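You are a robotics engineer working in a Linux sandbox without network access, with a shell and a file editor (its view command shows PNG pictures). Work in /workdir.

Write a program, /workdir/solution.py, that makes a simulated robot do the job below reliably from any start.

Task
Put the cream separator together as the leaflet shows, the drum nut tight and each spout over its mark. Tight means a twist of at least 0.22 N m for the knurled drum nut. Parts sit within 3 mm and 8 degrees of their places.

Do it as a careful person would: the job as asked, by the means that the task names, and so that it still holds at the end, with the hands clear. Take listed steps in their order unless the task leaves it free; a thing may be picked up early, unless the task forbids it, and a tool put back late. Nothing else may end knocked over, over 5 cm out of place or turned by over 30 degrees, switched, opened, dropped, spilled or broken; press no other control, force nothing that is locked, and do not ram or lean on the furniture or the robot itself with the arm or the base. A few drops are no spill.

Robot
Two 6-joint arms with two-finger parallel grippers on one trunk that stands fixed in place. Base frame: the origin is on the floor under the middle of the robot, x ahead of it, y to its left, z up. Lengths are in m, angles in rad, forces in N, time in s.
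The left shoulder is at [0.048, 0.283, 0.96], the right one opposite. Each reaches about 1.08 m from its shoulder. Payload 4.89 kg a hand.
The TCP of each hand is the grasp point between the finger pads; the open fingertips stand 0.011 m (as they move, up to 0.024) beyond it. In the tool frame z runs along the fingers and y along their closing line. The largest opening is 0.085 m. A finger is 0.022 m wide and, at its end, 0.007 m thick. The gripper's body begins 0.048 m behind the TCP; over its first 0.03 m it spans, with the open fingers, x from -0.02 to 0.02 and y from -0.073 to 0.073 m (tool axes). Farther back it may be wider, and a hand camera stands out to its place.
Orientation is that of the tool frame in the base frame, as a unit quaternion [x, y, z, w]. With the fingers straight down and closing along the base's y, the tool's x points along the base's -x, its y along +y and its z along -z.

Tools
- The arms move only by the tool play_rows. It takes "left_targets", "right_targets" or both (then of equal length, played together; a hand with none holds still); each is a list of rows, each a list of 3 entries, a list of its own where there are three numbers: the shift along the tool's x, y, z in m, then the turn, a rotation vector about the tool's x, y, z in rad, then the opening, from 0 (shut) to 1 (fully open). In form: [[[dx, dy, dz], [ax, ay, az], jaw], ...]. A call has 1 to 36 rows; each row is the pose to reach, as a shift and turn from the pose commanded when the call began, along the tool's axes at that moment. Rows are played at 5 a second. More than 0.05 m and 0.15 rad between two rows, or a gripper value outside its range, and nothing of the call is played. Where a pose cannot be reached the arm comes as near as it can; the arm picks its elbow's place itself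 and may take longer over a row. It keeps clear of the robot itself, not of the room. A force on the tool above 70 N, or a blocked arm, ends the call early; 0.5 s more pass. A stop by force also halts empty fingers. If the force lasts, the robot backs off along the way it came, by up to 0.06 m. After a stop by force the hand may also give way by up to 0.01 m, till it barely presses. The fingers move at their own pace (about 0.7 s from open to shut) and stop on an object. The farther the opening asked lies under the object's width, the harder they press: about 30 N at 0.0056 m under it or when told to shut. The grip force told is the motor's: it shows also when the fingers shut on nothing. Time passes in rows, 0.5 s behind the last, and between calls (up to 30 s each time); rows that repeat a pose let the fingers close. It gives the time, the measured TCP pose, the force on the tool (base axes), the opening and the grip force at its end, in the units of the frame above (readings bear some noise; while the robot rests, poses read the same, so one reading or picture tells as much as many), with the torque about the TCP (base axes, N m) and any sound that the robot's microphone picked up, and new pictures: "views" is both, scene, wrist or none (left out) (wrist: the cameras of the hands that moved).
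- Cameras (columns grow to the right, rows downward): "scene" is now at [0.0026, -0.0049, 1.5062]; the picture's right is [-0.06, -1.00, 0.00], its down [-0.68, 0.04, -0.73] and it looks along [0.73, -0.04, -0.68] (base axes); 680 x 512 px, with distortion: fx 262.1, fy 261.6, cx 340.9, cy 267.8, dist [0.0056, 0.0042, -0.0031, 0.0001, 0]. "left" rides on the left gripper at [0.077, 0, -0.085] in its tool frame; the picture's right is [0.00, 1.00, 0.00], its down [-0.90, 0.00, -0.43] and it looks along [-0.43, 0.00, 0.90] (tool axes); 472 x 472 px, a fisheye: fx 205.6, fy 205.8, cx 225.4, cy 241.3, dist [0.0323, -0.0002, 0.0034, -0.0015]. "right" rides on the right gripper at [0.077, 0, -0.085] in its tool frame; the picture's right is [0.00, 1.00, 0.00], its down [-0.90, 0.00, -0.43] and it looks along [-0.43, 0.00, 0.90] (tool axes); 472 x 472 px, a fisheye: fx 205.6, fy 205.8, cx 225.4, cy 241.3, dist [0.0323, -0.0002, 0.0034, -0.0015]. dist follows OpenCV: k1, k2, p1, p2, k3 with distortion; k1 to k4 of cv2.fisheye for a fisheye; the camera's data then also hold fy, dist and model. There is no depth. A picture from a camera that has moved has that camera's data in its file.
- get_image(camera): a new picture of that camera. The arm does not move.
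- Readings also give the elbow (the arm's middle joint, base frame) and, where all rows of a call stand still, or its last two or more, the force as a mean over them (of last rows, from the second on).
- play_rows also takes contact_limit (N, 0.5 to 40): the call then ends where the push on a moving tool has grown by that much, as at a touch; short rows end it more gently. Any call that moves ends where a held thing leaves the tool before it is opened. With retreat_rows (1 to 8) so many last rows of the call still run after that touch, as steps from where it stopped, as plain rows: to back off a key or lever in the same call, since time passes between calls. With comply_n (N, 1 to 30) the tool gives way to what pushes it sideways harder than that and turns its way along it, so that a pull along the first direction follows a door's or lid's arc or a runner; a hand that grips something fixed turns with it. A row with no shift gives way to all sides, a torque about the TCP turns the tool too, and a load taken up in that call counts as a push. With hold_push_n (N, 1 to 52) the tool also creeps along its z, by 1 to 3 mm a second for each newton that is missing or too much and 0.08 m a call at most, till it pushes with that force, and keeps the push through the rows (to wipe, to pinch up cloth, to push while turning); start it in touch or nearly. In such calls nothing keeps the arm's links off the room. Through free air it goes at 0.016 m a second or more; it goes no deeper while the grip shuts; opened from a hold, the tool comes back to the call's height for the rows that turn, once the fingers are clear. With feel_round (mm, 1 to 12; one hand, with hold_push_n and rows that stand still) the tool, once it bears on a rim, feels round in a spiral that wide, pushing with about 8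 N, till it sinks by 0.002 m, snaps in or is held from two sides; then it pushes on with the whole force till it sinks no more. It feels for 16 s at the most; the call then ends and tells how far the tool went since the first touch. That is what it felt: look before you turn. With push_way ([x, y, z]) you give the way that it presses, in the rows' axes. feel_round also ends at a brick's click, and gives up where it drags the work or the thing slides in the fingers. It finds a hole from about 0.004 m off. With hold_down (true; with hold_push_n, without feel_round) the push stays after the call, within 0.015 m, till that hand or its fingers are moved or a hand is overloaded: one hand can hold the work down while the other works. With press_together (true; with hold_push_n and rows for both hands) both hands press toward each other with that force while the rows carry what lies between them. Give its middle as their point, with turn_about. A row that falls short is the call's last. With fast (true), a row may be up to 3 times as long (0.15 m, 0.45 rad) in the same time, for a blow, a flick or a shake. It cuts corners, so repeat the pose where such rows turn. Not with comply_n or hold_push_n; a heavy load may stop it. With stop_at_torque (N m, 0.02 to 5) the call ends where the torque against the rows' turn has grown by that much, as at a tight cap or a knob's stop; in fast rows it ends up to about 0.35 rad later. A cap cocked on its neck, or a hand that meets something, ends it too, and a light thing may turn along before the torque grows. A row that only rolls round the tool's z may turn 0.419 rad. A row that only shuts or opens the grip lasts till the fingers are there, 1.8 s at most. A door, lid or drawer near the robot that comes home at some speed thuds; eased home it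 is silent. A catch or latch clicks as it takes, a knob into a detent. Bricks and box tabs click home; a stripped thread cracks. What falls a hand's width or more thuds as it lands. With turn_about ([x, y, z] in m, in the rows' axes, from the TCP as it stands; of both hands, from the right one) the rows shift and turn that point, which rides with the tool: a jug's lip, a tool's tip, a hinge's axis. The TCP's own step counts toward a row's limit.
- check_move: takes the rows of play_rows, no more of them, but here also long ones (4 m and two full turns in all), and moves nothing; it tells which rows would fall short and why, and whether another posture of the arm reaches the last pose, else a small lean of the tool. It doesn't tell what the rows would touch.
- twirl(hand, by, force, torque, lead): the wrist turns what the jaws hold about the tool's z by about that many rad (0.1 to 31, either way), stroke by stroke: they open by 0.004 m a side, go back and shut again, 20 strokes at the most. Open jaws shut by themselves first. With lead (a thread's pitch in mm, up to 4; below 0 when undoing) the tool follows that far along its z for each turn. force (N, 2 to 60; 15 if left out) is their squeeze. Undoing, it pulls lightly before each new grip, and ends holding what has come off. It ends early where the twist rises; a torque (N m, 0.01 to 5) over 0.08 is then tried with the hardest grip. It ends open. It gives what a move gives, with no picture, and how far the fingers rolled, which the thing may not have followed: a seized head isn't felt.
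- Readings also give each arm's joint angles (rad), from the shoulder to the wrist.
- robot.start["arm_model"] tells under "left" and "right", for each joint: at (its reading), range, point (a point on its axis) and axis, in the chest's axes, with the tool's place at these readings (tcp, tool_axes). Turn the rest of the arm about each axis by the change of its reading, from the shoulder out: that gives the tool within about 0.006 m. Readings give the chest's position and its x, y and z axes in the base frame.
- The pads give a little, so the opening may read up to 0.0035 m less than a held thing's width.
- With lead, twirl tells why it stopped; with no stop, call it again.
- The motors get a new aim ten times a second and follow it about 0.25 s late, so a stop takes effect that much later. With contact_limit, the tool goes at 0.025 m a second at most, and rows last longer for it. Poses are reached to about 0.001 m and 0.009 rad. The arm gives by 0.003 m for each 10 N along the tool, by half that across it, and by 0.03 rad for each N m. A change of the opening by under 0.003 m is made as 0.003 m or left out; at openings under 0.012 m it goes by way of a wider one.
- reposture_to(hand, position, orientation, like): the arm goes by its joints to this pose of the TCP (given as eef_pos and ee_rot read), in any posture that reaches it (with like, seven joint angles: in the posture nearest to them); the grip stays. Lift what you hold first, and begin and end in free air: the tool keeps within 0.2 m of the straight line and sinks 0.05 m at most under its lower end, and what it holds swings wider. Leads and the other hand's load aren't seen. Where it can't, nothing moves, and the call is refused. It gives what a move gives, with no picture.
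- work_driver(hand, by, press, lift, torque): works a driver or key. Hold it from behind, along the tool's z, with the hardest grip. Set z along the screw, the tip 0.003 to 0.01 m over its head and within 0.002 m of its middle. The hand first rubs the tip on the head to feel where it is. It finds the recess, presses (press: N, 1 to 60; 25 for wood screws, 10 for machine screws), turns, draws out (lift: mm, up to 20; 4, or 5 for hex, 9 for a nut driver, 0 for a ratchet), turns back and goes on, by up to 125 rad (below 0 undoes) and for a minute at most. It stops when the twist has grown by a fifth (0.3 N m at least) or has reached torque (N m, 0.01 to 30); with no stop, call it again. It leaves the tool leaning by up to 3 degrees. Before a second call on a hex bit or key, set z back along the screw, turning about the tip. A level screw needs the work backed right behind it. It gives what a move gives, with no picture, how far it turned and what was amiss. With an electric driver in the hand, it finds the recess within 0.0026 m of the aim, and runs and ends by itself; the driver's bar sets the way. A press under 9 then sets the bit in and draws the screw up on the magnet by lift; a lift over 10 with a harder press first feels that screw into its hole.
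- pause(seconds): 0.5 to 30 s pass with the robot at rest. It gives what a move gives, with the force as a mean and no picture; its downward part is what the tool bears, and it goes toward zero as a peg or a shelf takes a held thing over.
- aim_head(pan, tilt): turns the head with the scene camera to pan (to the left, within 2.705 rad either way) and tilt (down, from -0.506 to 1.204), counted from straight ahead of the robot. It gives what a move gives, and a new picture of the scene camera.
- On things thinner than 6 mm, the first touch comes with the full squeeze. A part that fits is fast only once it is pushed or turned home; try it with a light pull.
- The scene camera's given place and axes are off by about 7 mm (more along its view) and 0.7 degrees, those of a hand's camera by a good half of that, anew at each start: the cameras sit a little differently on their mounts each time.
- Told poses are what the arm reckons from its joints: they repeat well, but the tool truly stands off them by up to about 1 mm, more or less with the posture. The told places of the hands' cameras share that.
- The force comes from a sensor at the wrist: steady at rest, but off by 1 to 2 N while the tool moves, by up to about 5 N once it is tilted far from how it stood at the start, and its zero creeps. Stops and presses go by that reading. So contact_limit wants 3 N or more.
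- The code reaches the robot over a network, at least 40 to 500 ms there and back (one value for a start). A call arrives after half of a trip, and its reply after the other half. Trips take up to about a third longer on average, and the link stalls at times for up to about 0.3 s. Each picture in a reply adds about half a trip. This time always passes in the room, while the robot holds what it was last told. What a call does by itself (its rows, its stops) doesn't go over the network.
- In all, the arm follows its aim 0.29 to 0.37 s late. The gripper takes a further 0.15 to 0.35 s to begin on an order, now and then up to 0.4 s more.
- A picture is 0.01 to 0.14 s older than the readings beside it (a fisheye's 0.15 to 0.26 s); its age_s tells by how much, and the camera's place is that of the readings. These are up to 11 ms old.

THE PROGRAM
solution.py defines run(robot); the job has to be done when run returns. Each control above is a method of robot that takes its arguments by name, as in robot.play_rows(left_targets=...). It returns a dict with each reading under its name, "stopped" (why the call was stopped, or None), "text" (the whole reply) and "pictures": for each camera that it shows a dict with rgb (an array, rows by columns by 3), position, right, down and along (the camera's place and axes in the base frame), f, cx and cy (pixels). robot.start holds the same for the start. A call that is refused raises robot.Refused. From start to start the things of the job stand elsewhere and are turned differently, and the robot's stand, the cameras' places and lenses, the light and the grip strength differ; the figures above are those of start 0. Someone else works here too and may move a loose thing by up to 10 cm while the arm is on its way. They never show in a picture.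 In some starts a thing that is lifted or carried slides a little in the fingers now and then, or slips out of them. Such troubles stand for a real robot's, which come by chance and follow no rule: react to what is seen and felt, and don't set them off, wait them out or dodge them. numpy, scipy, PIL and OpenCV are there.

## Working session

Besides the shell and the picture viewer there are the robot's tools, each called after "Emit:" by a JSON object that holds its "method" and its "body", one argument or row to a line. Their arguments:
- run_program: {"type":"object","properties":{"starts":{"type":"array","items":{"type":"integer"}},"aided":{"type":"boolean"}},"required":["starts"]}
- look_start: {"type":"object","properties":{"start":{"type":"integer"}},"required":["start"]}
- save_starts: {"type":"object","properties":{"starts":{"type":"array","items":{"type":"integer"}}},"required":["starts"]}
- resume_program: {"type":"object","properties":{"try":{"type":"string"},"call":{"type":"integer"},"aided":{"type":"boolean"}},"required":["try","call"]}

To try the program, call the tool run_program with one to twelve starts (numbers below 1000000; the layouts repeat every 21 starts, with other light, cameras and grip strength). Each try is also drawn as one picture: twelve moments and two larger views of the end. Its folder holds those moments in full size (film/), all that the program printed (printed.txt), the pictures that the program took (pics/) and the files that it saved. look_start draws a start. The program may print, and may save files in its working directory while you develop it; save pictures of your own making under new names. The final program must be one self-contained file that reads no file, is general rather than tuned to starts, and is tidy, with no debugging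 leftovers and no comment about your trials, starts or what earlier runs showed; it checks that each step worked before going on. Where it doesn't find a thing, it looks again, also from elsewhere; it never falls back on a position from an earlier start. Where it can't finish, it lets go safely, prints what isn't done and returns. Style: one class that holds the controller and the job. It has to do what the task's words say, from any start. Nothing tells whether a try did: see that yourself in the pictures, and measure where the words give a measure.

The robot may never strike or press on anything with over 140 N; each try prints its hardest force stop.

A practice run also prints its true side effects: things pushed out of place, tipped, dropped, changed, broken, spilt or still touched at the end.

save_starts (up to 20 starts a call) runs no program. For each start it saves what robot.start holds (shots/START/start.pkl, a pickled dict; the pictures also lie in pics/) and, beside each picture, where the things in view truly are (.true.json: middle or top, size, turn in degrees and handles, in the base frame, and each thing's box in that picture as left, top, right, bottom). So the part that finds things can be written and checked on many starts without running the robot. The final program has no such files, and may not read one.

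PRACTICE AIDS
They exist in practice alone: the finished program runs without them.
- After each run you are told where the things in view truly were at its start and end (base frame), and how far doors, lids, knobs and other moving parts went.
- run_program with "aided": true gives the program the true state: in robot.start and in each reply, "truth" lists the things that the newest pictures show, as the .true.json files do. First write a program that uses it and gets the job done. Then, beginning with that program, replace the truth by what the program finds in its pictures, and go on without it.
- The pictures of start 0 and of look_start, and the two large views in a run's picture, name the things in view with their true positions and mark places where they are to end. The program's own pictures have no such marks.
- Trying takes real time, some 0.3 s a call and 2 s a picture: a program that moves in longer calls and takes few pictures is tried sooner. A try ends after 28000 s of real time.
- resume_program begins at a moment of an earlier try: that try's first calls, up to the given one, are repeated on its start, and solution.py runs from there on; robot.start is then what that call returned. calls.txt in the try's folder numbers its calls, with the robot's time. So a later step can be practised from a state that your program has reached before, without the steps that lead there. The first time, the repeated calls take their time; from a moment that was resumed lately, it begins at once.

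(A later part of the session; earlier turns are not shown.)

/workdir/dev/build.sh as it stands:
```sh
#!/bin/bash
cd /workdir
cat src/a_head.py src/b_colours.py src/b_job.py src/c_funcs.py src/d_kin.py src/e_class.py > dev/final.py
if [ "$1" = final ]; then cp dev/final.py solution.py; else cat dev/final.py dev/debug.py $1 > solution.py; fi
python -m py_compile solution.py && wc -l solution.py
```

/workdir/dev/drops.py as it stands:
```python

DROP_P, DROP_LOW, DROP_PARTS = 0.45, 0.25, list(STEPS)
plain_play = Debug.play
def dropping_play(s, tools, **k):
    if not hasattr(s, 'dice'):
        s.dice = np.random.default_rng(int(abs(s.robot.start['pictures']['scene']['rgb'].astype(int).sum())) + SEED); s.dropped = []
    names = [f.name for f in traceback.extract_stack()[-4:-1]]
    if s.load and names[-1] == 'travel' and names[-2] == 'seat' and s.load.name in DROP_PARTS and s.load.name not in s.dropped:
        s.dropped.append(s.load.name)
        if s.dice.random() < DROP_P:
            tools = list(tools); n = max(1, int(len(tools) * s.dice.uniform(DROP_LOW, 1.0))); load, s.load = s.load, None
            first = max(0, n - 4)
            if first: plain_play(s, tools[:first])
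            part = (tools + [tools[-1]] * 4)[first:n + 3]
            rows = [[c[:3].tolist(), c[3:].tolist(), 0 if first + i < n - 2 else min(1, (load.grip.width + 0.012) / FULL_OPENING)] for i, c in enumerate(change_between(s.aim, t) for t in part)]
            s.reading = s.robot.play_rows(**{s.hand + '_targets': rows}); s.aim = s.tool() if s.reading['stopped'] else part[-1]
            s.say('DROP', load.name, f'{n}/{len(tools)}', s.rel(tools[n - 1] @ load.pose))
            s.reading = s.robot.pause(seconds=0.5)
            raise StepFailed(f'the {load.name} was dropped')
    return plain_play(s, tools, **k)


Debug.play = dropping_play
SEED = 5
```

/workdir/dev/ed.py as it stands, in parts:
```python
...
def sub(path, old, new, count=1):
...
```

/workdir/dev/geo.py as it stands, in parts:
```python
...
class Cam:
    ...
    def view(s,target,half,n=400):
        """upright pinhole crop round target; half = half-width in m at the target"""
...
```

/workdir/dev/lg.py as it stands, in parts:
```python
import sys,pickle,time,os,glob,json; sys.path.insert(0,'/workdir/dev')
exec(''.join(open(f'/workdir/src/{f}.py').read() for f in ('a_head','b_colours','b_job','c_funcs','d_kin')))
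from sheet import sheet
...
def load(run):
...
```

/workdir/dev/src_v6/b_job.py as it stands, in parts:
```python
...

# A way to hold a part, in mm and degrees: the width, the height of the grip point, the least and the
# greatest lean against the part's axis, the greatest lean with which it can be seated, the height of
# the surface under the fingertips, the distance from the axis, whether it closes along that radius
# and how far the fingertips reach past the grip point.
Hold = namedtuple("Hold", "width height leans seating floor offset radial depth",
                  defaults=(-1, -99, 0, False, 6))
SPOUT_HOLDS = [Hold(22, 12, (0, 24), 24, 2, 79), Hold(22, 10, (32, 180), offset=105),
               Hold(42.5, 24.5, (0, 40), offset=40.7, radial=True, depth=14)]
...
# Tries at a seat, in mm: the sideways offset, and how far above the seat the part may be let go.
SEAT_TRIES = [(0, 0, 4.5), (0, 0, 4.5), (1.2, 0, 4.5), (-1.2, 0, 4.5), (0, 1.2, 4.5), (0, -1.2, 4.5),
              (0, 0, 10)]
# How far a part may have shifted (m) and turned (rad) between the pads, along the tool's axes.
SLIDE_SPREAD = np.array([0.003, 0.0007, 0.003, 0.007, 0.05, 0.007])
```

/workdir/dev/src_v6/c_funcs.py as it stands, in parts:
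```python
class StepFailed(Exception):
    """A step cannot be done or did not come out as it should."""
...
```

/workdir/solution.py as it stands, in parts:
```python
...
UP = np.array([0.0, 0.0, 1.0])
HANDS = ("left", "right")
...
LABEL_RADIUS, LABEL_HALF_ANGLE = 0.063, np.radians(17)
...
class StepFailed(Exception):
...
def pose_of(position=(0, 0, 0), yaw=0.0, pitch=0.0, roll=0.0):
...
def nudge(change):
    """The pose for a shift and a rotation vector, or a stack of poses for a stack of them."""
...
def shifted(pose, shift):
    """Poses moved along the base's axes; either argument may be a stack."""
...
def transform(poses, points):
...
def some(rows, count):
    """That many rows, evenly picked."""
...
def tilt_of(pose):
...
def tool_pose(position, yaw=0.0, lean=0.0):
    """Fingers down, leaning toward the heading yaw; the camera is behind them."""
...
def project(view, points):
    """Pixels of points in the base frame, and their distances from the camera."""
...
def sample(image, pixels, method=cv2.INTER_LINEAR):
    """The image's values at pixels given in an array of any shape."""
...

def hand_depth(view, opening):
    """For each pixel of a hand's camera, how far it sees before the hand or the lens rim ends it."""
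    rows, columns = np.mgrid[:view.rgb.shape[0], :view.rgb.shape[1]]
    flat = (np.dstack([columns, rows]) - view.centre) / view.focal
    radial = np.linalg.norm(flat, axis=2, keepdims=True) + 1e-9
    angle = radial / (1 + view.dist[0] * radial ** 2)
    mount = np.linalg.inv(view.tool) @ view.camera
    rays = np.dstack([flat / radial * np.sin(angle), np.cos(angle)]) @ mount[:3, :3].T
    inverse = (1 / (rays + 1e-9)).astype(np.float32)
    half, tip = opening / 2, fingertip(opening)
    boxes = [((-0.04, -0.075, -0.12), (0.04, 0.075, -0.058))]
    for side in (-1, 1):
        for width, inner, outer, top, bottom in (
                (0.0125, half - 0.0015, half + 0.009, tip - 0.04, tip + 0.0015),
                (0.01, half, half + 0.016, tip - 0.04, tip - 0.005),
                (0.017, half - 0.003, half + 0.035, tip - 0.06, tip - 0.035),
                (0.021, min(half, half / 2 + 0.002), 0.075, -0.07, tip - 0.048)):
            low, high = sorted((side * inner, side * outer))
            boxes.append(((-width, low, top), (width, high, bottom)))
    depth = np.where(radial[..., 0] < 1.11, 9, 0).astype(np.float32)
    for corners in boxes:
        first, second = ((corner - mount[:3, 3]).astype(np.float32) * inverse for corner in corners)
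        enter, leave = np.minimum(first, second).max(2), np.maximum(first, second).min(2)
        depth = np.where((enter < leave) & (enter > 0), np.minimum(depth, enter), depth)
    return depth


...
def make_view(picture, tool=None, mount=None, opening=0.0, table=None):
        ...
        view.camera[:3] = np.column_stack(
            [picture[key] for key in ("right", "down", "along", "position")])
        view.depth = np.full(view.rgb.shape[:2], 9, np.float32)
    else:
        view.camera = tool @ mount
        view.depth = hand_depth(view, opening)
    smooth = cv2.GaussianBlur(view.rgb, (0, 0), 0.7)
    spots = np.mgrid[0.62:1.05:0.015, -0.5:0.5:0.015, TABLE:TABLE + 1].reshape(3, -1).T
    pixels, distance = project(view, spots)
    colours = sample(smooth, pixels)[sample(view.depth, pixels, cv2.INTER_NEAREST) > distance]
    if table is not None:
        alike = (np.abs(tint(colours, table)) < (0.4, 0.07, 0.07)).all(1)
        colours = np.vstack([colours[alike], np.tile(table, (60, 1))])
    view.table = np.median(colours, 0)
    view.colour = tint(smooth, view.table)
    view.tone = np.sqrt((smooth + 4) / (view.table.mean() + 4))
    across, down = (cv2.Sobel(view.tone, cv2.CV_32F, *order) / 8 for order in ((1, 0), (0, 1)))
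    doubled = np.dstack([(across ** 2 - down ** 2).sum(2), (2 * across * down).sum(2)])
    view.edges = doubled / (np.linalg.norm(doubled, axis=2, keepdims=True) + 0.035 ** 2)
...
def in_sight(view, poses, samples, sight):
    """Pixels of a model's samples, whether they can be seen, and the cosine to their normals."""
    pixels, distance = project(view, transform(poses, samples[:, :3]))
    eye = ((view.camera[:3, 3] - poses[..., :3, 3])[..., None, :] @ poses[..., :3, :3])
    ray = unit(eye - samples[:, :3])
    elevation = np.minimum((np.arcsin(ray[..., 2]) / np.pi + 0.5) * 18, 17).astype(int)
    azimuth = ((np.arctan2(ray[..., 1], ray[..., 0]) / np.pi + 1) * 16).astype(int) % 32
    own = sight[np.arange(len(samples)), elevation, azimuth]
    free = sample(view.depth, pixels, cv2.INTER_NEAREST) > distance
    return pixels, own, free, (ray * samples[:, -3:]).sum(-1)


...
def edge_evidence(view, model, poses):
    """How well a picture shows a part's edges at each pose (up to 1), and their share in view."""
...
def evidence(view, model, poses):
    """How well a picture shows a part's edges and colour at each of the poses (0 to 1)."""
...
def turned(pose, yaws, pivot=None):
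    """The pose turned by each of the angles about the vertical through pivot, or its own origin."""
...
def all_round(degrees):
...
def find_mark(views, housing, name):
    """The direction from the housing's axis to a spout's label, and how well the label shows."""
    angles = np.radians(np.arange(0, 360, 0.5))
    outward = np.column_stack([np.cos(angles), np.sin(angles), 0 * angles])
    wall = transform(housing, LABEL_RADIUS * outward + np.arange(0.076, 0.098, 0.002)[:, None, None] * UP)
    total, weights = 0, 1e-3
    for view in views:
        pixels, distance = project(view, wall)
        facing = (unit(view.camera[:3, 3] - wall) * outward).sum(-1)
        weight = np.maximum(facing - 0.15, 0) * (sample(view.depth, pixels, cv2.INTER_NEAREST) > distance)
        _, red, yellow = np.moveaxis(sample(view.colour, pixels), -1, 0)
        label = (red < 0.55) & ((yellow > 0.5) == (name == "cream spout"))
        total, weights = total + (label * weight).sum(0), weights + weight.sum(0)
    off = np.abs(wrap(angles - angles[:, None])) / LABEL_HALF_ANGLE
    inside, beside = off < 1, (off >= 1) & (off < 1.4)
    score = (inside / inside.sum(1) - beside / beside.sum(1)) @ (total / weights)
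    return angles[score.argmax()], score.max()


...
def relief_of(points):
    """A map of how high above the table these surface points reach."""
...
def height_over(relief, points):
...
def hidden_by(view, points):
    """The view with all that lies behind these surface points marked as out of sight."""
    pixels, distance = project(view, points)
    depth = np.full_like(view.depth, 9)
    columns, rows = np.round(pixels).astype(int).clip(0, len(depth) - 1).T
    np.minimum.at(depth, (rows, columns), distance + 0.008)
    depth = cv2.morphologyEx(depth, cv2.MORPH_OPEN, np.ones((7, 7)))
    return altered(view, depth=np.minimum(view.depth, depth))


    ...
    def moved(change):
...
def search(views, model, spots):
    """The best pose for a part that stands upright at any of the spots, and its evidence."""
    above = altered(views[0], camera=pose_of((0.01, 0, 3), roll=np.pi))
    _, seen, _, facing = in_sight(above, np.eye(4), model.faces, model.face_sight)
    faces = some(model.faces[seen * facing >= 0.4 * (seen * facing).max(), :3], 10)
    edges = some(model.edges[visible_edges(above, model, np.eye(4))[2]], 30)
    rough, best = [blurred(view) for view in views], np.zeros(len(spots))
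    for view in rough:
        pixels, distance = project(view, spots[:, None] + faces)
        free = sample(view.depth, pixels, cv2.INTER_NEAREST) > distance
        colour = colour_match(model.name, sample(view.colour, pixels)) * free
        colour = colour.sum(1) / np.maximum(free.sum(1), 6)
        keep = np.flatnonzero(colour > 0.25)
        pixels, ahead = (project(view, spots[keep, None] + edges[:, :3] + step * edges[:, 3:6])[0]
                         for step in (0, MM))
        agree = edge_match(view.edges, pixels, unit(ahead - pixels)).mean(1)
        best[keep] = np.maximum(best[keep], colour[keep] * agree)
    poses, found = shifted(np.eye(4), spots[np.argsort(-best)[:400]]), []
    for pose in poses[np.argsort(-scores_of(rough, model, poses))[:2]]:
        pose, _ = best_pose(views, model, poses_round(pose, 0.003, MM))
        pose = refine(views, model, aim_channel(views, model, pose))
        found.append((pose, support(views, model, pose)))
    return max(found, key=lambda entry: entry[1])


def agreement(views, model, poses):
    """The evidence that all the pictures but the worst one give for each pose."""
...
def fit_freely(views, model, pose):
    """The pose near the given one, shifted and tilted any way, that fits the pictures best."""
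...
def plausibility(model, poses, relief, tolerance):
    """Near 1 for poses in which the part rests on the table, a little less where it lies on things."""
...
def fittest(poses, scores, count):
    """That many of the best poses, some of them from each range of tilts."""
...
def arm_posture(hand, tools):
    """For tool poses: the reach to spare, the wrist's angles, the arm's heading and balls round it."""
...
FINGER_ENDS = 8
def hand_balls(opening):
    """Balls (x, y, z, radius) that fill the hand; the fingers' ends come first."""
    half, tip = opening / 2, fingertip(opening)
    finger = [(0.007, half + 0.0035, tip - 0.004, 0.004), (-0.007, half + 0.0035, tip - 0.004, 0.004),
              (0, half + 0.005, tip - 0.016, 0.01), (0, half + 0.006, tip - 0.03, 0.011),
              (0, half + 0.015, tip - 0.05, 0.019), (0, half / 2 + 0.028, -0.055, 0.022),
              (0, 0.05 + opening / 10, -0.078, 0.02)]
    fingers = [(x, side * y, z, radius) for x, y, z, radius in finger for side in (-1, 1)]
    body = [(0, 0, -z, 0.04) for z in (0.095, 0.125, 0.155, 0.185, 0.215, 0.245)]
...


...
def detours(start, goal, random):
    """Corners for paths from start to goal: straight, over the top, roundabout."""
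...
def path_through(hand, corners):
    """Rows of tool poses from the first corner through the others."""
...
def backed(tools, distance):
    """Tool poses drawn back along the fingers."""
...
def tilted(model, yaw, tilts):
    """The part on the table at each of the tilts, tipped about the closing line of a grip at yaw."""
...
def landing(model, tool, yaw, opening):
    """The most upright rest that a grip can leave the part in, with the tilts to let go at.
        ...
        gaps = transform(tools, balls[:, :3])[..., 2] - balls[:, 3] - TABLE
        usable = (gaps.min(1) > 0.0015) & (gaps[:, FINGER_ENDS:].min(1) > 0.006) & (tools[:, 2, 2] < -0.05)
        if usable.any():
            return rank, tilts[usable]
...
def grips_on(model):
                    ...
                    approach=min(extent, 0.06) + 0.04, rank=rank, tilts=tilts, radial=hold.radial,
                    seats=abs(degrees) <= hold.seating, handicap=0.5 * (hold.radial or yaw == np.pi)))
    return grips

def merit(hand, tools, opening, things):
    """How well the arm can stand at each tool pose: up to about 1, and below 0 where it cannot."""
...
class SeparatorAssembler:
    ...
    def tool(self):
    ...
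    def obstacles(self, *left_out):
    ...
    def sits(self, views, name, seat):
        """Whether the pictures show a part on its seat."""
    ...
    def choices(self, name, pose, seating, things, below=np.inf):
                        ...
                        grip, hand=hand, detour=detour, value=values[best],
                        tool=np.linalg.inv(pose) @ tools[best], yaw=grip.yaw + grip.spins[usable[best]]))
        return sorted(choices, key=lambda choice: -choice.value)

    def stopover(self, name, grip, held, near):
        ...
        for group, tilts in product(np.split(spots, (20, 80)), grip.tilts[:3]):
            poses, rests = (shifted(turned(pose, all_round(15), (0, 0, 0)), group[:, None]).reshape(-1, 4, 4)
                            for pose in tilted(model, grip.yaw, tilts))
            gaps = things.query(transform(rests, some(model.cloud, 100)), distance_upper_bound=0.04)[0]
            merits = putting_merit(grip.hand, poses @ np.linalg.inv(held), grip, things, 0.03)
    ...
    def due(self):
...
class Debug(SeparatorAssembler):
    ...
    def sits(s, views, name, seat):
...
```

```bash
cd /workdir; export OMP_NUM_THREADS=1; cat > /tmp/e1.py <<'E'
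exec(open('/workdir/dev/ed.py').read())
def line(f, n, new):
    EDITS.setdefault(f, {})[n] = new
EDITS = {}
line('b_job',12,'''# A way to hold a part, in mm and degrees: the width, the height of the grip point, the least and
# the greatest lean against the part's axis, the greatest lean with which it can be seated, the
# height of the surface under the fingertips, the distance from the axis, whether it closes along
# that radius and how far the fingertips reach past the grip point.''')
line('b_job',13,None); line('b_job',14,None); line('b_job',15,None)
line('b_job',28,'    "float chamber": [Hold(58, 25.5, (0, 48), 24, 18.5), SKIRT_HOLD],')
line('b_job',30,'    "supply tank": [Hold(19.5, 26, (0, 24), 24, 16), SKIRT_HOLD],')
line('b_job',38,'''SEAT_TRIES = [(0, 0, 4.5), (0, 0, 4.5), (1.2, 0, 4.5), (-1.2, 0, 4.5), (0, 1.2, 4.5),
              (0, -1.2, 4.5), (0, 0, 10)]'''); line('b_job',39,None)
c='c_funcs'
line(c,102,'    """The tilts at which a part rests on a table, each with the tilt from which it falls back."""')
line(c,204,'    """For each pixel of a hand\'s camera, how far it sees before hand or lens rim end it."""')
line(c,425,'    """The pose, turned so that the part\'s channel, if any, lies where the pictures show it."""')
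line(c,434,'''    heights = np.arange(0.076, 0.098, 0.002)[:, None, None]
    wall = transform(housing, LABEL_RADIUS * outward + heights * UP)''')
line(c,439,'        weight = np.maximum(facing - 0.15, 0) * free')
line(c,519,'    """How well the pictures agree that the points have the part\'s colour, not the table\'s."""')
line(c,531,'    """For a grid of spots, how likely the part is to lie there, on the table or on the ground."""')
line(c,586,'    """Random poses near centre where the part\'s colour shows: at rest, or lying on other things."""')
line(c,611,'    """Near 1 for poses at rest on the table, a little less for poses that lie on other things."""')
line(c,632,'''        members = order[ranges[order] == index]
        places[members] = np.arange(len(members)) / (lead + 1e-3) ** 2''')
line(c,647,'''        likely = plausibility(body, poses, relief, 0.003 + 0.005 * step)
        return agreement(rough, coarse, poses) * likely''')
line(c,654,'''        moves = middle @ nudge(steps) @ np.linalg.inv(middle)
        poses = fittest(poses, scores, count)[:, None] @ moves''')
line(c,657,'''    guessed = [group[agreement(views, body, group).argmax()] for group in guesses]
    poses = [*fittest(poses, scores, 8), *guessed]''')
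line(c,683,'''    steps = ((pixels - here) * normal).sum(1) / ((beside - here) * normal).sum(1)
    points += across * steps[:, None]''')
line(c,709,'    """The pose with the part\'s y level where its shape allows, and stood up if it nearly stands."""')
d='d_kin'
line(d,4,'    """For tool poses: the reach to spare, the wrist\'s angles, the arm\'s heading, balls round it."""')
line(d,19,'    roll = np.arctan2(*(-(outward * tools[..., :3, axis]).sum(-1) for axis in (1, 0)))')
line(d,34,'''    finger = [(0.007, half + 0.0035, tip - 0.004, 0.004),
              (-0.007, half + 0.0035, tip - 0.004, 0.004),''')
line(d,75,'    """Places and angles (heading, pitch, roll) of tool poses, with the heading not wrapped."""')
line(d,128,'    """Random curved paths on which an outline, in the tool\'s frame, just clears what is below."""')
line(d,146,'    """How badly a load would fall, summed over a path: from high up, on things or off the table."""')
line(d,155,'    paths = (path_through(hand, [start, *via, goal]) for via in detours(start, goal, random))')
line(d,185,'    """The part on the table at each tilt, tipped about the closing line of a grip at yaw."""')
line(d,202,'''        usable = (gaps.min(1) > 0.0015) & (gaps[:, FINGER_ENDS:].min(1) > 0.006)
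        usable &= tools[:, 2, 2] < -0.05''')
line(d,219,'''        overhang = 11 * abs(np.sin(lean)) + max(6 * cosine, -20 * cosine)
        level = max(hold.height, hold.floor + overhang)''')
line(d,226,'            way = pose_of(yaw=np.radians(np.median(spins))) @ backed(tool, [0, 0.01, 0.025])')
line(d,233,'''                    seats=abs(degrees) <= hold.seating,
                    handicap=0.5 * (hold.radial or yaw == np.pi)))''')
line(d,251,'''    ways += [tools, shifted(tools, 0.01 * UP)]
    return merit(hand, np.array(ways), grip.opening, things).min(0)''')
e='e_class'
line(e,171,'        """Whether the part could stand at each spot: on the table and not in another thing."""')
line(e,227,'        """Looks at a place from all sides; returns the part\'s likeliest pose and its evidence."""')
line(e,245,'        """Looks for a lost part, however it lies, leaving room for it on top of the stack."""')
line(e,259,'''        # The nut's faces look alike, so it is taken to lie the way up that it was left.
        if name == "drum nut" and best[:3, 2] @ (self.nut_axis + 0.3 * UP) < 0:''')
line(e,282,'        spread = SLIDE_SPREAD * (np.eye(6)[2].clip(0.01) if load.name == "drum nut" else 1)')
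line(e,295,'''        askew = max(tilt_of(pose), abs(turn))
        return np.hypot(*offset[:2]) < 0.003 and offset[2] < slack and askew < 0.09''')
line(e,300,'''        starts = shifted(seat, np.outer((0, 0.005, 0.01), UP))
        fits = np.array([fit_freely(views, model, start) for start in starts])''')
line(e,305,'        """Looks the stack over. A part out of place counts as loose again, with all above it."""')
line(e,311,'''        model, seat = self.models[top], self.poses[top]
        of_top = [view for view in views if edge_evidence(view, model, seat)[1] > 0.3]''')
line(e,312,'        if of_top and not self.sits(of_top, top, seat):')
line(e,349,'        A grip\'s detour is 0 if it seats the part, else 1 more than the rank of its landing.')
line(e,366,'''                lean = np.arccos(np.minimum(-tools[:, 2, 2], 1))
                values -= 0.8 * lean + 3 * np.abs(tools[:, 2, 1])''')
line(e,374,'''                        tool=np.linalg.inv(pose) @ tools[best],
                        yaw=grip.yaw + grip.spins[usable[best]]))''')
line(e,387,'''        over = shifted(tool_pose(0.06 * UP), spots)
        slack = {hand: arm_posture(hand, over).slack for hand in HANDS}''')
line(e,393,'''            poses, rests = (
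                shifted(turned(pose, all_round(15), (0, 0, 0)), group[:, None]).reshape(-1, 4, 4)
                for pose in tilted(model, grip.yaw, tilts))'''); line(e,394,None)
line(e,395,'''            points = transform(rests, some(model.cloud, 100))
            gaps = things.query(points, distance_upper_bound=0.04)[0]''')
line(e,417,'''        points = transform(self.poses[name], some(self.models[name].cloud, 200))
        things = self.obstacles(name)''')
line(e,432,'        """Measures a loose part anew in a close picture; returns how far it has moved."""')
line(e,482,'        """Raises the load till it is clear of what it lay on or in, overhangs left aside."""')
line(e,485,'''        below = things[things[:, 2] < points[:, 2].max() + 0.03]
        sunk = -height_over(relief_of(below), points).min()''')
line(e,550,'        """Lets go of the load on its seat, the nut after tightening it, and checks the result."""')
line(e,656,'        """The last of the parts that lie loose on the stack, or else the one that is due."""')
line(e,663,'        """After a mishap with a part: frees the hand, finds the part and inspects the stack."""')
line(e,665,'''            pose = self.poses[name] if name in self.seated else self.poses.pop(name, self.tool())
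            near = pose[:3, 3]''')
for f,ed in EDITS.items():
    p=f'/workdir/src/{f}.py'; L=open(p).read().split('\n')
    out=[ed.get(i+1,l) for i,l in enumerate(L)]
    open(p,'w').write('\n'.join(l for l in out if l is not None))
sub('b_job','SPOUT_HOLDS = [','SKIRT_HOLD = Hold(4, 1, (128, 180), offset=60, radial=True)\nSPOUT_HOLDS = [')
sub(c,'''def hand_depth(''','''def spot(view, points):
    """Pixels of points in the base frame, and whether nothing known hides them."""
    pixels, distance = project(view, points)
    return pixels, sample(view.depth, pixels, cv2.INTER_NEAREST) > distance


def hand_depth('''.replace('def spot(','def unhidden('))
sub(c,'''    pixels, distance = project(view, spots)
    colours = sample(smooth, pixels)[sample(view.depth, pixels, cv2.INTER_NEAREST) > distance]
''','''    pixels, free = unhidden(view, spots)
    colours = sample(smooth, pixels)[free]
''')
sub(c,'''    pixels, distance = project(view, transform(poses, samples[:, :3]))
''','''    pixels, free = unhidden(view, transform(poses, samples[:, :3]))
''')
sub(c,'''    free = sample(view.depth, pixels, cv2.INTER_NEAREST) > distance
    return pixels, own''','''    return pixels, own''')
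sub(c,'pixels, distance = project(view, wall)','pixels, free = unhidden(view, wall)')
sub(c,'''        pixels, distance = project(view, points)
        colours = sample(view.colour, pixels)
        seen = sample(view.depth, pixels, cv2.INTER_NEAREST) > distance
''','''        pixels, seen = unhidden(view, points)
        colours = sample(view.colour, pixels)
''')
sub(c,'''        pixels, distance = project(view, spots[:, None] + faces)
        free = sample(view.depth, pixels, cv2.INTER_NEAREST) > distance
''','''        pixels, free = unhidden(view, spots[:, None] + faces)
''')
E
python /tmp/e1.py; awk 'length>100 {print FILENAME":"FNR": "$0}' src/*.py; dev/build.sh final; python -m pyflakes solution.py 2>&1 | head; python - <<'E'
import re,ast
s=open('/workdir/solution.py').read(); t=ast.parse(s)
names=[n.name for n in ast.walk(t) if isinstance(n,(ast.FunctionDef,ast.ClassDef))]+[x.id for n in t.body if isinstance(n,ast.Assign) for tt in n.targets for x in ast.walk(tt) if isinstance(x,ast.Name)]
print('unused',[n for n in names if len(re.findall(r'\b'+n+r'\b',s))<2])
E
diff <(cat dev/src_v6/b_job.py) src/b_job.py; grep -n "INTER_NEAREST" src/*.py
```

```text
1849 solution.py
python3.13: No module named pyflakes
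unused ['__init__']
12,15c12,15
< # A way to hold a part, in mm and degrees: the width, the height of the grip point, the least and the
< # greatest lean against the part's axis, the greatest lean with which it can be seated, the height of
< # the surface under the fingertips, the distance from the axis, whether it closes along that radius
< # and how far the fingertips reach past the grip point.
---
> # A way to hold a part, in mm and degrees: the width, the height of the grip point, the least and
> # the greatest lean against the part's axis, the greatest lean with which it can be seated, the
> # height of the surface under the fingertips, the distance from the axis, whether it closes along
> # that radius and how far the fingertips reach past the grip point.
17a18
> SKIRT_HOLD = Hold(4, 1, (128, 180), offset=60, radial=True)
28c29
<     "float chamber": [Hold(58, 25.5, (0, 48), 24, 18.5), Hold(4, 1, (128, 180), offset=60, radial=True)],
---
>     "float chamber": [Hold(58, 25.5, (0, 48), 24, 18.5), SKIRT_HOLD],
30c31
<     "supply tank": [Hold(19.5, 26, (0, 24), 24, 16), Hold(4, 1, (128, 180), offset=60, radial=True)],
---
>     "supply tank": [Hold(19.5, 26, (0, 24), 24, 16), SKIRT_HOLD],
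38,39c39,40
< SEAT_TRIES = [(0, 0, 4.5), (0, 0, 4.5), (1.2, 0, 4.5), (-1.2, 0, 4.5), (0, 1.2, 4.5), (0, -1.2, 4.5),
<               (0, 0, 10)]
---
> SEAT_TRIES = [(0, 0, 4.5), (0, 0, 4.5), (1.2, 0, 4.5), (-1.2, 0, 4.5), (0, 1.2, 4.5),
>               (0, -1.2, 4.5), (0, 0, 10)]
src/c_funcs.py:206:    return pixels, sample(view.depth, pixels, cv2.INTER_NEAREST) > distance
src/c_funcs.py:498:    ground = sample(relief, (points[..., :2] + (0, 1.05)) / 0.003, cv2.INTER_NEAREST)
```

```bash
cd /workdir; rm -rf dev/src_v6; cp -r src dev/src_v6; cp solution.py dev/solution_v6.py
```

```text
(no output)
```

Emit:
{"method": "run_program", "body": {
  "starts": [20,27,40,57,58,60,63,67,70,72,76,80]
}}

```text
start 20: the program ran to its end; ended at 1324 s after 534 calls; force stops 0; side effects: none; picture: runs/022_start20/film.png
truly, at the start (base frame, m): drum bottom middle [0.676, 0.163, 0.779], turned -78.0 degrees; disc stack middle [0.722, 0.494, 0.764], turned -83.0 degrees; parting cone middle [0.833, 0.384, 0.758], turned 51.0 degrees; drum hood middle [0.92, 0.099, 0.77], turned 160.0 degrees; milk spout middle [0.662, -0.125, 0.754], turned -134.0 degrees; cream spout middle [1.018, 0.286, 0.754], turned 66.0 degrees; float chamber middle [0.87, -0.216, 0.76], turned 169.0 degrees; milk float middle [0.591, 0.356, 0.752], turned -36.0 degrees; supply tank middle [0.882, -0.402, 0.781], turned -90.0 degrees; tank tap middle [0.725, -0.313, 0.785], turned 42.0 degrees; knurled drum nut middle [0.78, 0.285, 0.747], turned -61.0 degrees; tap holder middle [0.695, -0.39, 0.756], turned -90.0 degrees
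truly, at the end (base frame, m): milk spout middle [0.777, 0.027, 0.854], turned -140.0 degrees; cream spout middle [0.776, -0.027, 0.876], turned -41.0 degrees; float chamber middle [0.8, 0.0, 0.904], turned -174.0 degrees; milk float middle [0.8, 0.0, 0.913], turned -56.0 degrees; supply tank middle [0.8, 0.0, 0.959], turned -49.0 degrees; tank tap middle [0.799, 0.0, 0.977], turned 62.0 degrees; tap holder middle [0.695, -0.39, 0.756], turned -90.0 degrees
Trying again: the drum bottom is not where it was.

start 27: the program ran to its end; ended at 1237 s after 494 calls; force stops 0; side effects: none; picture: runs/022_start27/film.png
truly, at the start (base frame, m): drum bottom middle [0.662, 0.189, 0.779], turned 83.0 degrees; disc stack middle [0.661, -0.028, 0.764], turned -99.0 degrees; parting cone middle [0.67, 0.402, 0.758], turned -14.0 degrees; drum hood middle [0.778, 0.132, 0.77], turned 6.0 degrees; milk spout middle [0.7, -0.22, 0.754], turned 5.0 degrees; cream spout middle [0.927, 0.274, 0.754], turned -171.0 degrees; float chamber middle [0.862, -0.289, 0.76], turned -90.0 degrees; milk float middle [0.981, 0.087, 0.752], turned -81.0 degrees; supply tank middle [0.869, -0.533, 0.781], turned 162.0 degrees; tank tap middle [0.611, -0.356, 0.75], turned -155.0 degrees; knurled drum nut middle [1.057, 0.152, 0.747], turned 172.0 degrees; tap holder middle [0.663, -0.404, 0.756], turned -119.0 degrees
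truly, at the end (base frame, m): milk spout middle [0.777, -0.022, 0.854], turned -141.0 degrees; cream spout middle [0.776, -0.078, 0.876], turned -41.0 degrees; float chamber middle [0.8, -0.05, 0.904], turned -70.0 degrees; milk float middle [0.8, -0.05, 0.913], turned -121.0 degrees; supply tank middle [0.799, -0.05, 0.959], turned -159.0 degrees; tank tap middle [0.799, -0.05, 0.977], turned 35.0 degrees; tap holder middle [0.663, -0.404, 0.756], turned -119.0 degrees
Trying again: the supply tank slipped out of the fingers.
Trying again: the tank tap does not seem to sit in its place.

start 40: the program ran to its end; ended at 1051 s after 409 calls; force stops 0; side effects: none; picture: runs/022_start40/film.png
truly, at the start (base frame, m): drum bottom middle [0.704, 0.268, 0.779], turned -168.0 degrees; disc stack middle [0.808, 0.589, 0.764], turned -96.0 degrees; parting cone middle [0.694, 0.63, 0.758], turned 10.0 degrees; drum hood middle [0.888, 0.199, 0.77], turned 162.0 degrees; milk spout middle [0.669, -0.061, 0.754], turned -7.0 degrees; cream spout middle [0.98, 0.346, 0.754], turned 85.0 degrees; float chamber middle [0.856, -0.089, 0.76], turned 138.0 degrees; milk float middle [0.603, 0.334, 0.752], turned 78.0 degrees; supply tank middle [0.876, -0.323, 0.781], turned 52.0 degrees; tank tap middle [0.721, -0.214, 0.785], turned 141.0 degrees; knurled drum nut middle [0.68, 0.391, 0.747], turned -130.0 degrees; tap holder middle [0.695, -0.29, 0.756], turned -90.0 degrees
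truly, at the end (base frame, m): milk spout middle [0.777, 0.127, 0.854], turned -140.0 degrees; cream spout middle [0.776, 0.072, 0.876], turned -41.0 degrees; float chamber middle [0.801, 0.1, 0.904], turned 155.0 degrees; milk float middle [0.8, 0.1, 0.913], turned 8.0 degrees; supply tank middle [0.8, 0.1, 0.959], turned 83.0 degrees; tank tap middle [0.8, 0.099, 0.977], turned 171.0 degrees
Trying again: the float chamber slipped out of the fingers.

start 57: the program ran to its end; ended at 1068 s after 442 calls; force stops 0; side effects: none; picture: runs/022_start57/film.png
truly, at the start (base frame, m): drum bottom middle [0.645, 0.242, 0.779], turned 114.0 degrees; disc stack middle [0.692, 0.434, 0.764], turned 158.0 degrees; parting cone middle [0.82, 0.458, 0.758], turned 9.0 degrees; drum hood middle [0.659, 0.082, 0.77], turned 127.0 degrees; milk spout middle [0.703, -0.122, 0.754], turned -89.0 degrees; cream spout middle [0.973, 0.384, 0.754], turned -20.0 degrees; float chamber middle [0.928, -0.086, 0.76], turned -87.0 degrees; milk float middle [0.935, 0.18, 0.752], turned -83.0 degrees; supply tank middle [0.854, -0.342, 0.781], turned -108.0 degrees; tank tap middle [0.777, -0.007, 0.785], turned -171.0 degrees; knurled drum nut middle [0.819, 0.33, 0.747], turned -86.0 degrees; tap holder middle [0.695, -0.29, 0.756], turned -90.0 degrees
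truly, at the end (base frame, m): milk spout middle [0.777, 0.127, 0.854], turned -140.0 degrees; cream spout middle [0.777, 0.072, 0.876], turned -41.0 degrees; float chamber middle [0.801, 0.1, 0.904], turned -77.0 degrees; supply tank middle [0.801, 0.1, 0.959], turned -83.0 degrees; tank tap middle [0.801, 0.101, 0.977], turned -113.0 degrees
Trying again: the tank tap slipped out of the fingers.
Trying again: the tank tap does not seem to sit in its place.

start 58: the program ran to its end; ended at 979 s after 393 calls; force stops 0; side effects: none; picture: runs/022_start58/film.png
truly, at the start (base frame, m): drum bottom middle [0.643, 0.111, 0.779], turned 90.0 degrees; disc stack middle [0.919, 0.19, 0.764], turned -77.0 degrees; parting cone middle [0.768, 0.402, 0.758], turned -23.0 degrees; drum hood middle [0.763, 0.211, 0.77], turned 67.0 degrees; milk spout middle [0.672, -0.148, 0.754], turned -4.0 degrees; cream spout middle [1.051, 0.419, 0.754], turned 81.0 degrees; float chamber middle [0.905, -0.085, 0.76], turned -73.0 degrees; milk float middle [0.883, 0.417, 0.752], turned 44.0 degrees; supply tank middle [0.883, -0.416, 0.781], turned -81.0 degrees; tank tap middle [0.816, -0.198, 0.785], turned -149.0 degrees; knurled drum nut middle [0.679, 0.376, 0.747], turned 108.0 degrees; tap holder middle [0.695, -0.34, 0.756], turned -90.0 degrees
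truly, at the end (base frame, m): milk spout middle [0.778, 0.077, 0.854], turned -140.0 degrees; cream spout middle [0.778, 0.022, 0.876], turned -39.0 degrees; float chamber middle [0.8, 0.05, 0.904], turned -63.0 degrees; milk float middle [0.801, 0.05, 0.913], turned -5.0 degrees; supply tank middle [0.8, 0.05, 0.959], turned -42.0 degrees; tank tap middle [0.8, 0.049, 0.977], turned -129.0 degrees; tap holder middle [0.695, -0.34, 0.756], turned -90.0 degrees

start 60: the program ran to its end; ended at 972 s after 409 calls; force stops 0; side effects: none; picture: runs/022_start60/film.png
truly, at the start (base frame, m): drum bottom middle [0.782, 0.157, 0.779], turned -83.0 degrees; disc stack middle [0.869, 0.324, 0.764], turned -124.0 degrees; parting cone middle [0.756, 0.275, 0.758], turned 126.0 degrees; drum hood middle [1.008, 0.282, 0.77], turned -83.0 degrees; milk spout middle [0.743, -0.284, 0.754], turned 171.0 degrees; cream spout middle [1.01, 0.133, 0.754], turned -97.0 degrees; float chamber middle [0.912, -0.276, 0.76], turned -94.0 degrees; milk float middle [0.663, 0.377, 0.752], turned -39.0 degrees; supply tank middle [0.921, -0.511, 0.781], turned 175.0 degrees; tank tap middle [0.759, -0.462, 0.785], turned -157.0 degrees; knurled drum nut middle [0.673, 0.014, 0.747], turned 59.0 degrees; tap holder middle [0.695, -0.44, 0.756], turned -90.0 degrees
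truly, at the end (base frame, m): milk spout middle [0.776, -0.024, 0.854], turned -137.0 degrees; cream spout middle [0.778, -0.078, 0.876], turned -39.0 degrees; float chamber middle [0.8, -0.05, 0.904], turned -55.0 degrees; milk float middle [0.8, -0.05, 0.913], turned -79.0 degrees; supply tank middle [0.8, -0.05, 0.959], turned -155.0 degrees; tank tap middle [0.8, -0.051, 0.977], turned -124.0 degrees; tap holder middle [0.695, -0.44, 0.756], turned -90.0 degrees
Trying again: the float chamber slipped out of the fingers.

start 63: the program ran to its end; ended at 890 s after 366 calls; force stops 0; side effects: none; picture: runs/022_start63/film.png
truly, at the start (base frame, m): drum bottom middle [0.929, 0.132, 0.779], turned -19.0 degrees; disc stack middle [0.759, 0.311, 0.764], turned -93.0 degrees; parting cone middle [0.653, 0.379, 0.758], turned 26.0 degrees; drum hood middle [0.731, 0.171, 0.77], turned -83.0 degrees; milk spout middle [0.672, -0.231, 0.754], turned 3.0 degrees; cream spout middle [0.971, 0.342, 0.754], turned -63.0 degrees; float chamber middle [0.855, -0.197, 0.76], turned 97.0 degrees; milk float middle [0.808, 0.419, 0.752], turned -101.0 degrees; supply tank middle [0.961, -0.466, 0.781], turned 110.0 degrees; tank tap middle [0.73, -0.507, 0.785], turned -147.0 degrees; knurled drum nut middle [0.804, 0.528, 0.747], turned -7.0 degrees; tap holder middle [0.695, -0.39, 0.756], turned -90.0 degrees
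truly, at the end (base frame, m): milk spout middle [0.777, 0.028, 0.854], turned -140.0 degrees; cream spout middle [0.778, -0.028, 0.876], turned -39.0 degrees; float chamber middle [0.8, 0.001, 0.904], turned 117.0 degrees; milk float middle [0.8, 0.001, 0.913], turned -140.0 degrees; supply tank middle [0.8, 0.0, 0.959], turned 150.0 degrees; tank tap middle [0.799, 0.0, 0.977], turned -107.0 degrees; tap holder middle [0.695, -0.39, 0.756], turned -90.0 degrees

start 67: the program ran to its end; ended at 1008 s after 410 calls; force stops 0; side effects: none; picture: runs/022_start67/film.png
truly, at the start (base frame, m): drum bottom middle [0.953, -0.057, 0.779], turned -24.0 degrees; disc stack middle [0.804, 0.156, 0.764], turned 84.0 degrees; parting cone middle [0.648, 0.327, 0.758], turned -32.0 degrees; drum hood middle [0.641, -0.061, 0.77], turned 108.0 degrees; milk spout middle [0.695, -0.303, 0.754], turned -38.0 degrees; cream spout middle [1.023, 0.126, 0.754], turned 108.0 degrees; float chamber middle [0.949, -0.292, 0.76], turned 96.0 degrees; milk float middle [0.751, 0.059, 0.752], turned 137.0 degrees; supply tank middle [0.862, -0.568, 0.781], turned 117.0 degrees; tank tap middle [0.974, -0.397, 0.785], turned 42.0 degrees; knurled drum nut middle [0.854, 0.338, 0.747], turned -42.0 degrees; tap holder middle [0.695, -0.49, 0.756], turned -90.0 degrees
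truly, at the end (base frame, m): milk spout middle [0.778, -0.072, 0.854], turned -140.0 degrees; cream spout middle [0.777, -0.127, 0.876], turned -40.0 degrees; float chamber middle [0.8, -0.1, 0.904], turned 106.0 degrees; milk float middle [0.801, -0.099, 0.913], turned 117.0 degrees; supply tank middle [0.8, -0.1, 0.959], turned 148.0 degrees; tank tap middle [0.799, -0.1, 0.977], turned 52.0 degrees; tap holder middle [0.695, -0.49, 0.756], turned -90.0 degrees

start 70: the program ran to its end; ended at 988 s after 376 calls; force stops 0; side effects: none; picture: runs/022_start70/film.png
truly, at the start (base frame, m): drum bottom middle [0.809, 0.175, 0.779], turned 6.0 degrees; disc stack middle [0.68, 0.162, 0.764], turned -176.0 degrees; parting cone middle [0.68, 0.43, 0.758], turned 56.0 degrees; drum hood middle [0.65, 0.032, 0.77], turned -78.0 degrees; milk spout middle [0.704, -0.223, 0.754], turned 92.0 degrees; cream spout middle [0.959, 0.172, 0.754], turned 180.0 degrees; float chamber middle [0.911, -0.157, 0.76], turned -97.0 degrees; milk float middle [0.866, 0.472, 0.752], turned -164.0 degrees; supply tank middle [0.89, -0.469, 0.781], turned -153.0 degrees; tank tap middle [0.705, -0.485, 0.785], turned 60.0 degrees; knurled drum nut middle [0.619, 0.297, 0.747], turned 136.0 degrees; tap holder middle [0.695, -0.39, 0.756], turned -90.0 degrees
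truly, at the end (base frame, m): milk spout middle [0.777, 0.028, 0.854], turned -140.0 degrees; cream spout middle [0.777, -0.027, 0.876], turned -40.0 degrees; float chamber middle [0.8, 0.0, 0.904], turned -87.0 degrees; milk float middle [0.8, 0.0, 0.913], turned 87.0 degrees; supply tank middle [0.801, 0.0, 0.959], turned -113.0 degrees; tank tap middle [0.8, 0.0, 0.977], turned 100.0 degrees; tap holder middle [0.695, -0.39, 0.756], turned -90.0 degrees

start 72: the program ran to its end; ended at 1075 s after 419 calls; force stops 0; side effects: none; picture: runs/022_start72/film.png
truly, at the start (base frame, m): drum bottom middle [0.708, 0.2, 0.779], turned 155.0 degrees; disc stack middle [0.855, 0.229, 0.764], turned 97.0 degrees; parting cone middle [0.827, 0.524, 0.758], turned 133.0 degrees; drum hood middle [0.858, 0.119, 0.77], turned 94.0 degrees; milk spout middle [0.696, -0.033, 0.754], turned 176.0 degrees; cream spout middle [1.103, 0.292, 0.754], turned 107.0 degrees; float chamber middle [0.711, -0.255, 0.76], turned -11.0 degrees; milk float middle [0.839, 0.333, 0.752], turned 60.0 degrees; supply tank middle [0.961, -0.344, 0.781], turned 105.0 degrees; tank tap middle [0.809, -0.424, 0.785], turned 31.0 degrees; knurled drum nut middle [0.762, 0.349, 0.747], turned -36.0 degrees
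truly, at the end (base frame, m): milk spout middle [0.827, 0.028, 0.854], turned -140.0 degrees; cream spout middle [0.826, -0.027, 0.876], turned -40.0 degrees; float chamber middle [0.85, 0.0, 0.904], turned 5.0 degrees; milk float middle [0.85, 0.0, 0.913], turned 40.0 degrees; supply tank middle [0.851, -0.001, 0.959], turned 133.0 degrees; tank tap middle [0.851, -0.001, 0.977], turned 61.0 degrees; tap holder middle [0.745, -0.39, 0.756], turned -90.0 degrees
Trying again: the parting cone is not where it was.

start 76: the program ran to its end; ended at 1104 s after 409 calls; force stops 0; side effects: none; picture: runs/022_start76/film.png
truly, at the start (base frame, m): drum bottom middle [0.671, -0.063, 0.779], turned -174.0 degrees; disc stack middle [0.639, 0.318, 0.764], turned -134.0 degrees; parting cone middle [0.701, 0.111, 0.758], turned 13.0 degrees; drum hood middle [0.833, 0.138, 0.77], turned 174.0 degrees; milk spout middle [0.671, -0.233, 0.754], turned 177.0 degrees; cream spout middle [1.075, 0.124, 0.754], turned -9.0 degrees; float chamber middle [0.938, -0.311, 0.76], turned -2.0 degrees; milk float middle [0.874, 0.38, 0.752], turned -71.0 degrees; supply tank middle [0.92, -0.572, 0.781], turned -110.0 degrees; tank tap middle [0.784, -0.36, 0.785], turned 43.0 degrees; knurled drum nut middle [0.843, 0.226, 0.747], turned 164.0 degrees; tap holder middle [0.695, -0.49, 0.756], turned -90.0 degrees
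truly, at the end (base frame, m): milk spout middle [0.777, -0.072, 0.854], turned -140.0 degrees; cream spout middle [0.776, -0.127, 0.876], turned -40.0 degrees; float chamber middle [0.801, -0.1, 0.904], turned 8.0 degrees; milk float middle [0.802, -0.101, 0.913], turned -114.0 degrees; supply tank middle [0.8, -0.1, 0.959], turned -80.0 degrees; tank tap middle [0.8, -0.1, 0.977], turned 54.0 degrees; tap holder middle [0.695, -0.49, 0.756], turned -90.0 degrees

start 80: the program ran to its end; ended at 1099 s after 409 calls; force stops 0; side effects: none; picture: runs/022_start80/film.png
truly, at the start (base frame, m): drum bottom middle [0.642, 0.056, 0.779], turned 75.0 degrees; disc stack middle [0.647, 0.266, 0.764], turned -33.0 degrees; parting cone middle [0.652, 0.387, 0.758], turned 18.0 degrees; drum hood middle [0.81, 0.174, 0.77], turned 140.0 degrees; milk spout middle [0.713, -0.234, 0.754], turned -97.0 degrees; cream spout middle [1.064, 0.293, 0.754], turned 161.0 degrees; float chamber middle [0.919, -0.119, 0.76], turned 167.0 degrees; milk float middle [0.747, 0.404, 0.752], turned -109.0 degrees; supply tank middle [0.969, -0.428, 0.781], turned -115.0 degrees; tank tap middle [0.799, -0.423, 0.785], turned 71.0 degrees; knurled drum nut middle [0.919, 0.416, 0.747], turned -98.0 degrees
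truly, at the end (base frame, m): milk spout middle [0.777, 0.028, 0.854], turned -140.0 degrees; cream spout middle [0.778, -0.027, 0.876], turned -40.0 degrees; float chamber middle [0.8, 0.0, 0.904], turned 177.0 degrees; milk float middle [0.8, 0.0, 0.913], turned -149.0 degrees; supply tank middle [0.8, 0.0, 0.959], turned -76.0 degrees; tank tap middle [0.8, 0.0, 0.977], turned 111.0 degrees; tap holder middle [0.695, -0.39, 0.756], turned -90.0 degrees
```

```bash
cd /workdir; cmp solution.py dev/solution_v6.py && echo same; ls runs/022_start57 runs/022_start57/film; for s in 20 27 40 57 58 60 63 67 70 72 76 80; do echo -n "$s: "; grep -c -i twirl runs/022_start$s/calls.txt; done | tr '\n' ' '; grep -i twirl runs/022_start57/calls.txt | cut -c1-250
```

```text
same
runs/022_start57:
calls.txt
film
film.png
pics
printed.txt
solution.py

runs/022_start57/film:
00_0s.png
01_24s.png
02_61s.png
03_98s.png
04_127s.png
05_185s.png
06_237s.png
07_458s.png
08_580s.png
09_723s.png
10_993s.png
11_1068s.png
20: 3 27: 3 40: 3 57: 3 58: 3 60: 3 63: 3 67: 3 70: 3 72: 3 76: 3 80: 3 157 355.5 s twirl
158 421.4 s twirl
159 457.7 s twirl
```

View /workdir/runs/022_start57/film.png

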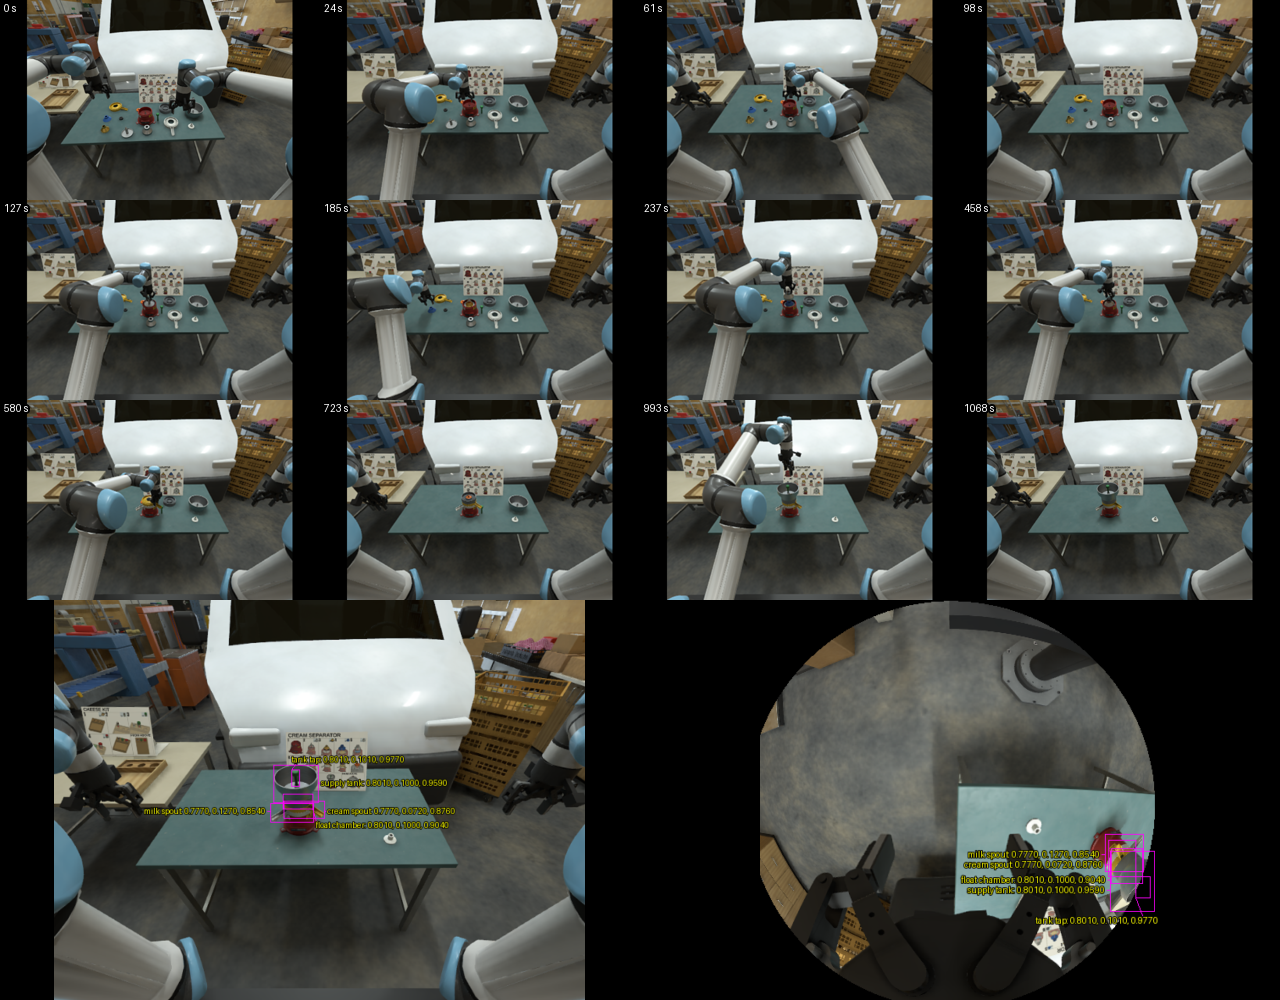

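```bash
cd /workdir; python - <<'E'
s=open('dev/drops.py').read()
s=s.replace("if first: plain_play(s, tools[:first])","if first and plain_play(s, tools[:first]): raise StepFailed(f'the {load.name} was dropped')")
s=s.replace("SEED = 5","SEED = 9\nSPARE_ATTEMPTS = 16").replace("0.45, 0.25","0.36, 0.25")
open('dev/drops.py','w').write(s)
E
tail -3 dev/drops.py; dev/build.sh dev/drops.py
```

```text
Debug.play = dropping_play
SEED = 9
SPARE_ATTEMPTS = 16
2027 solution.py
```

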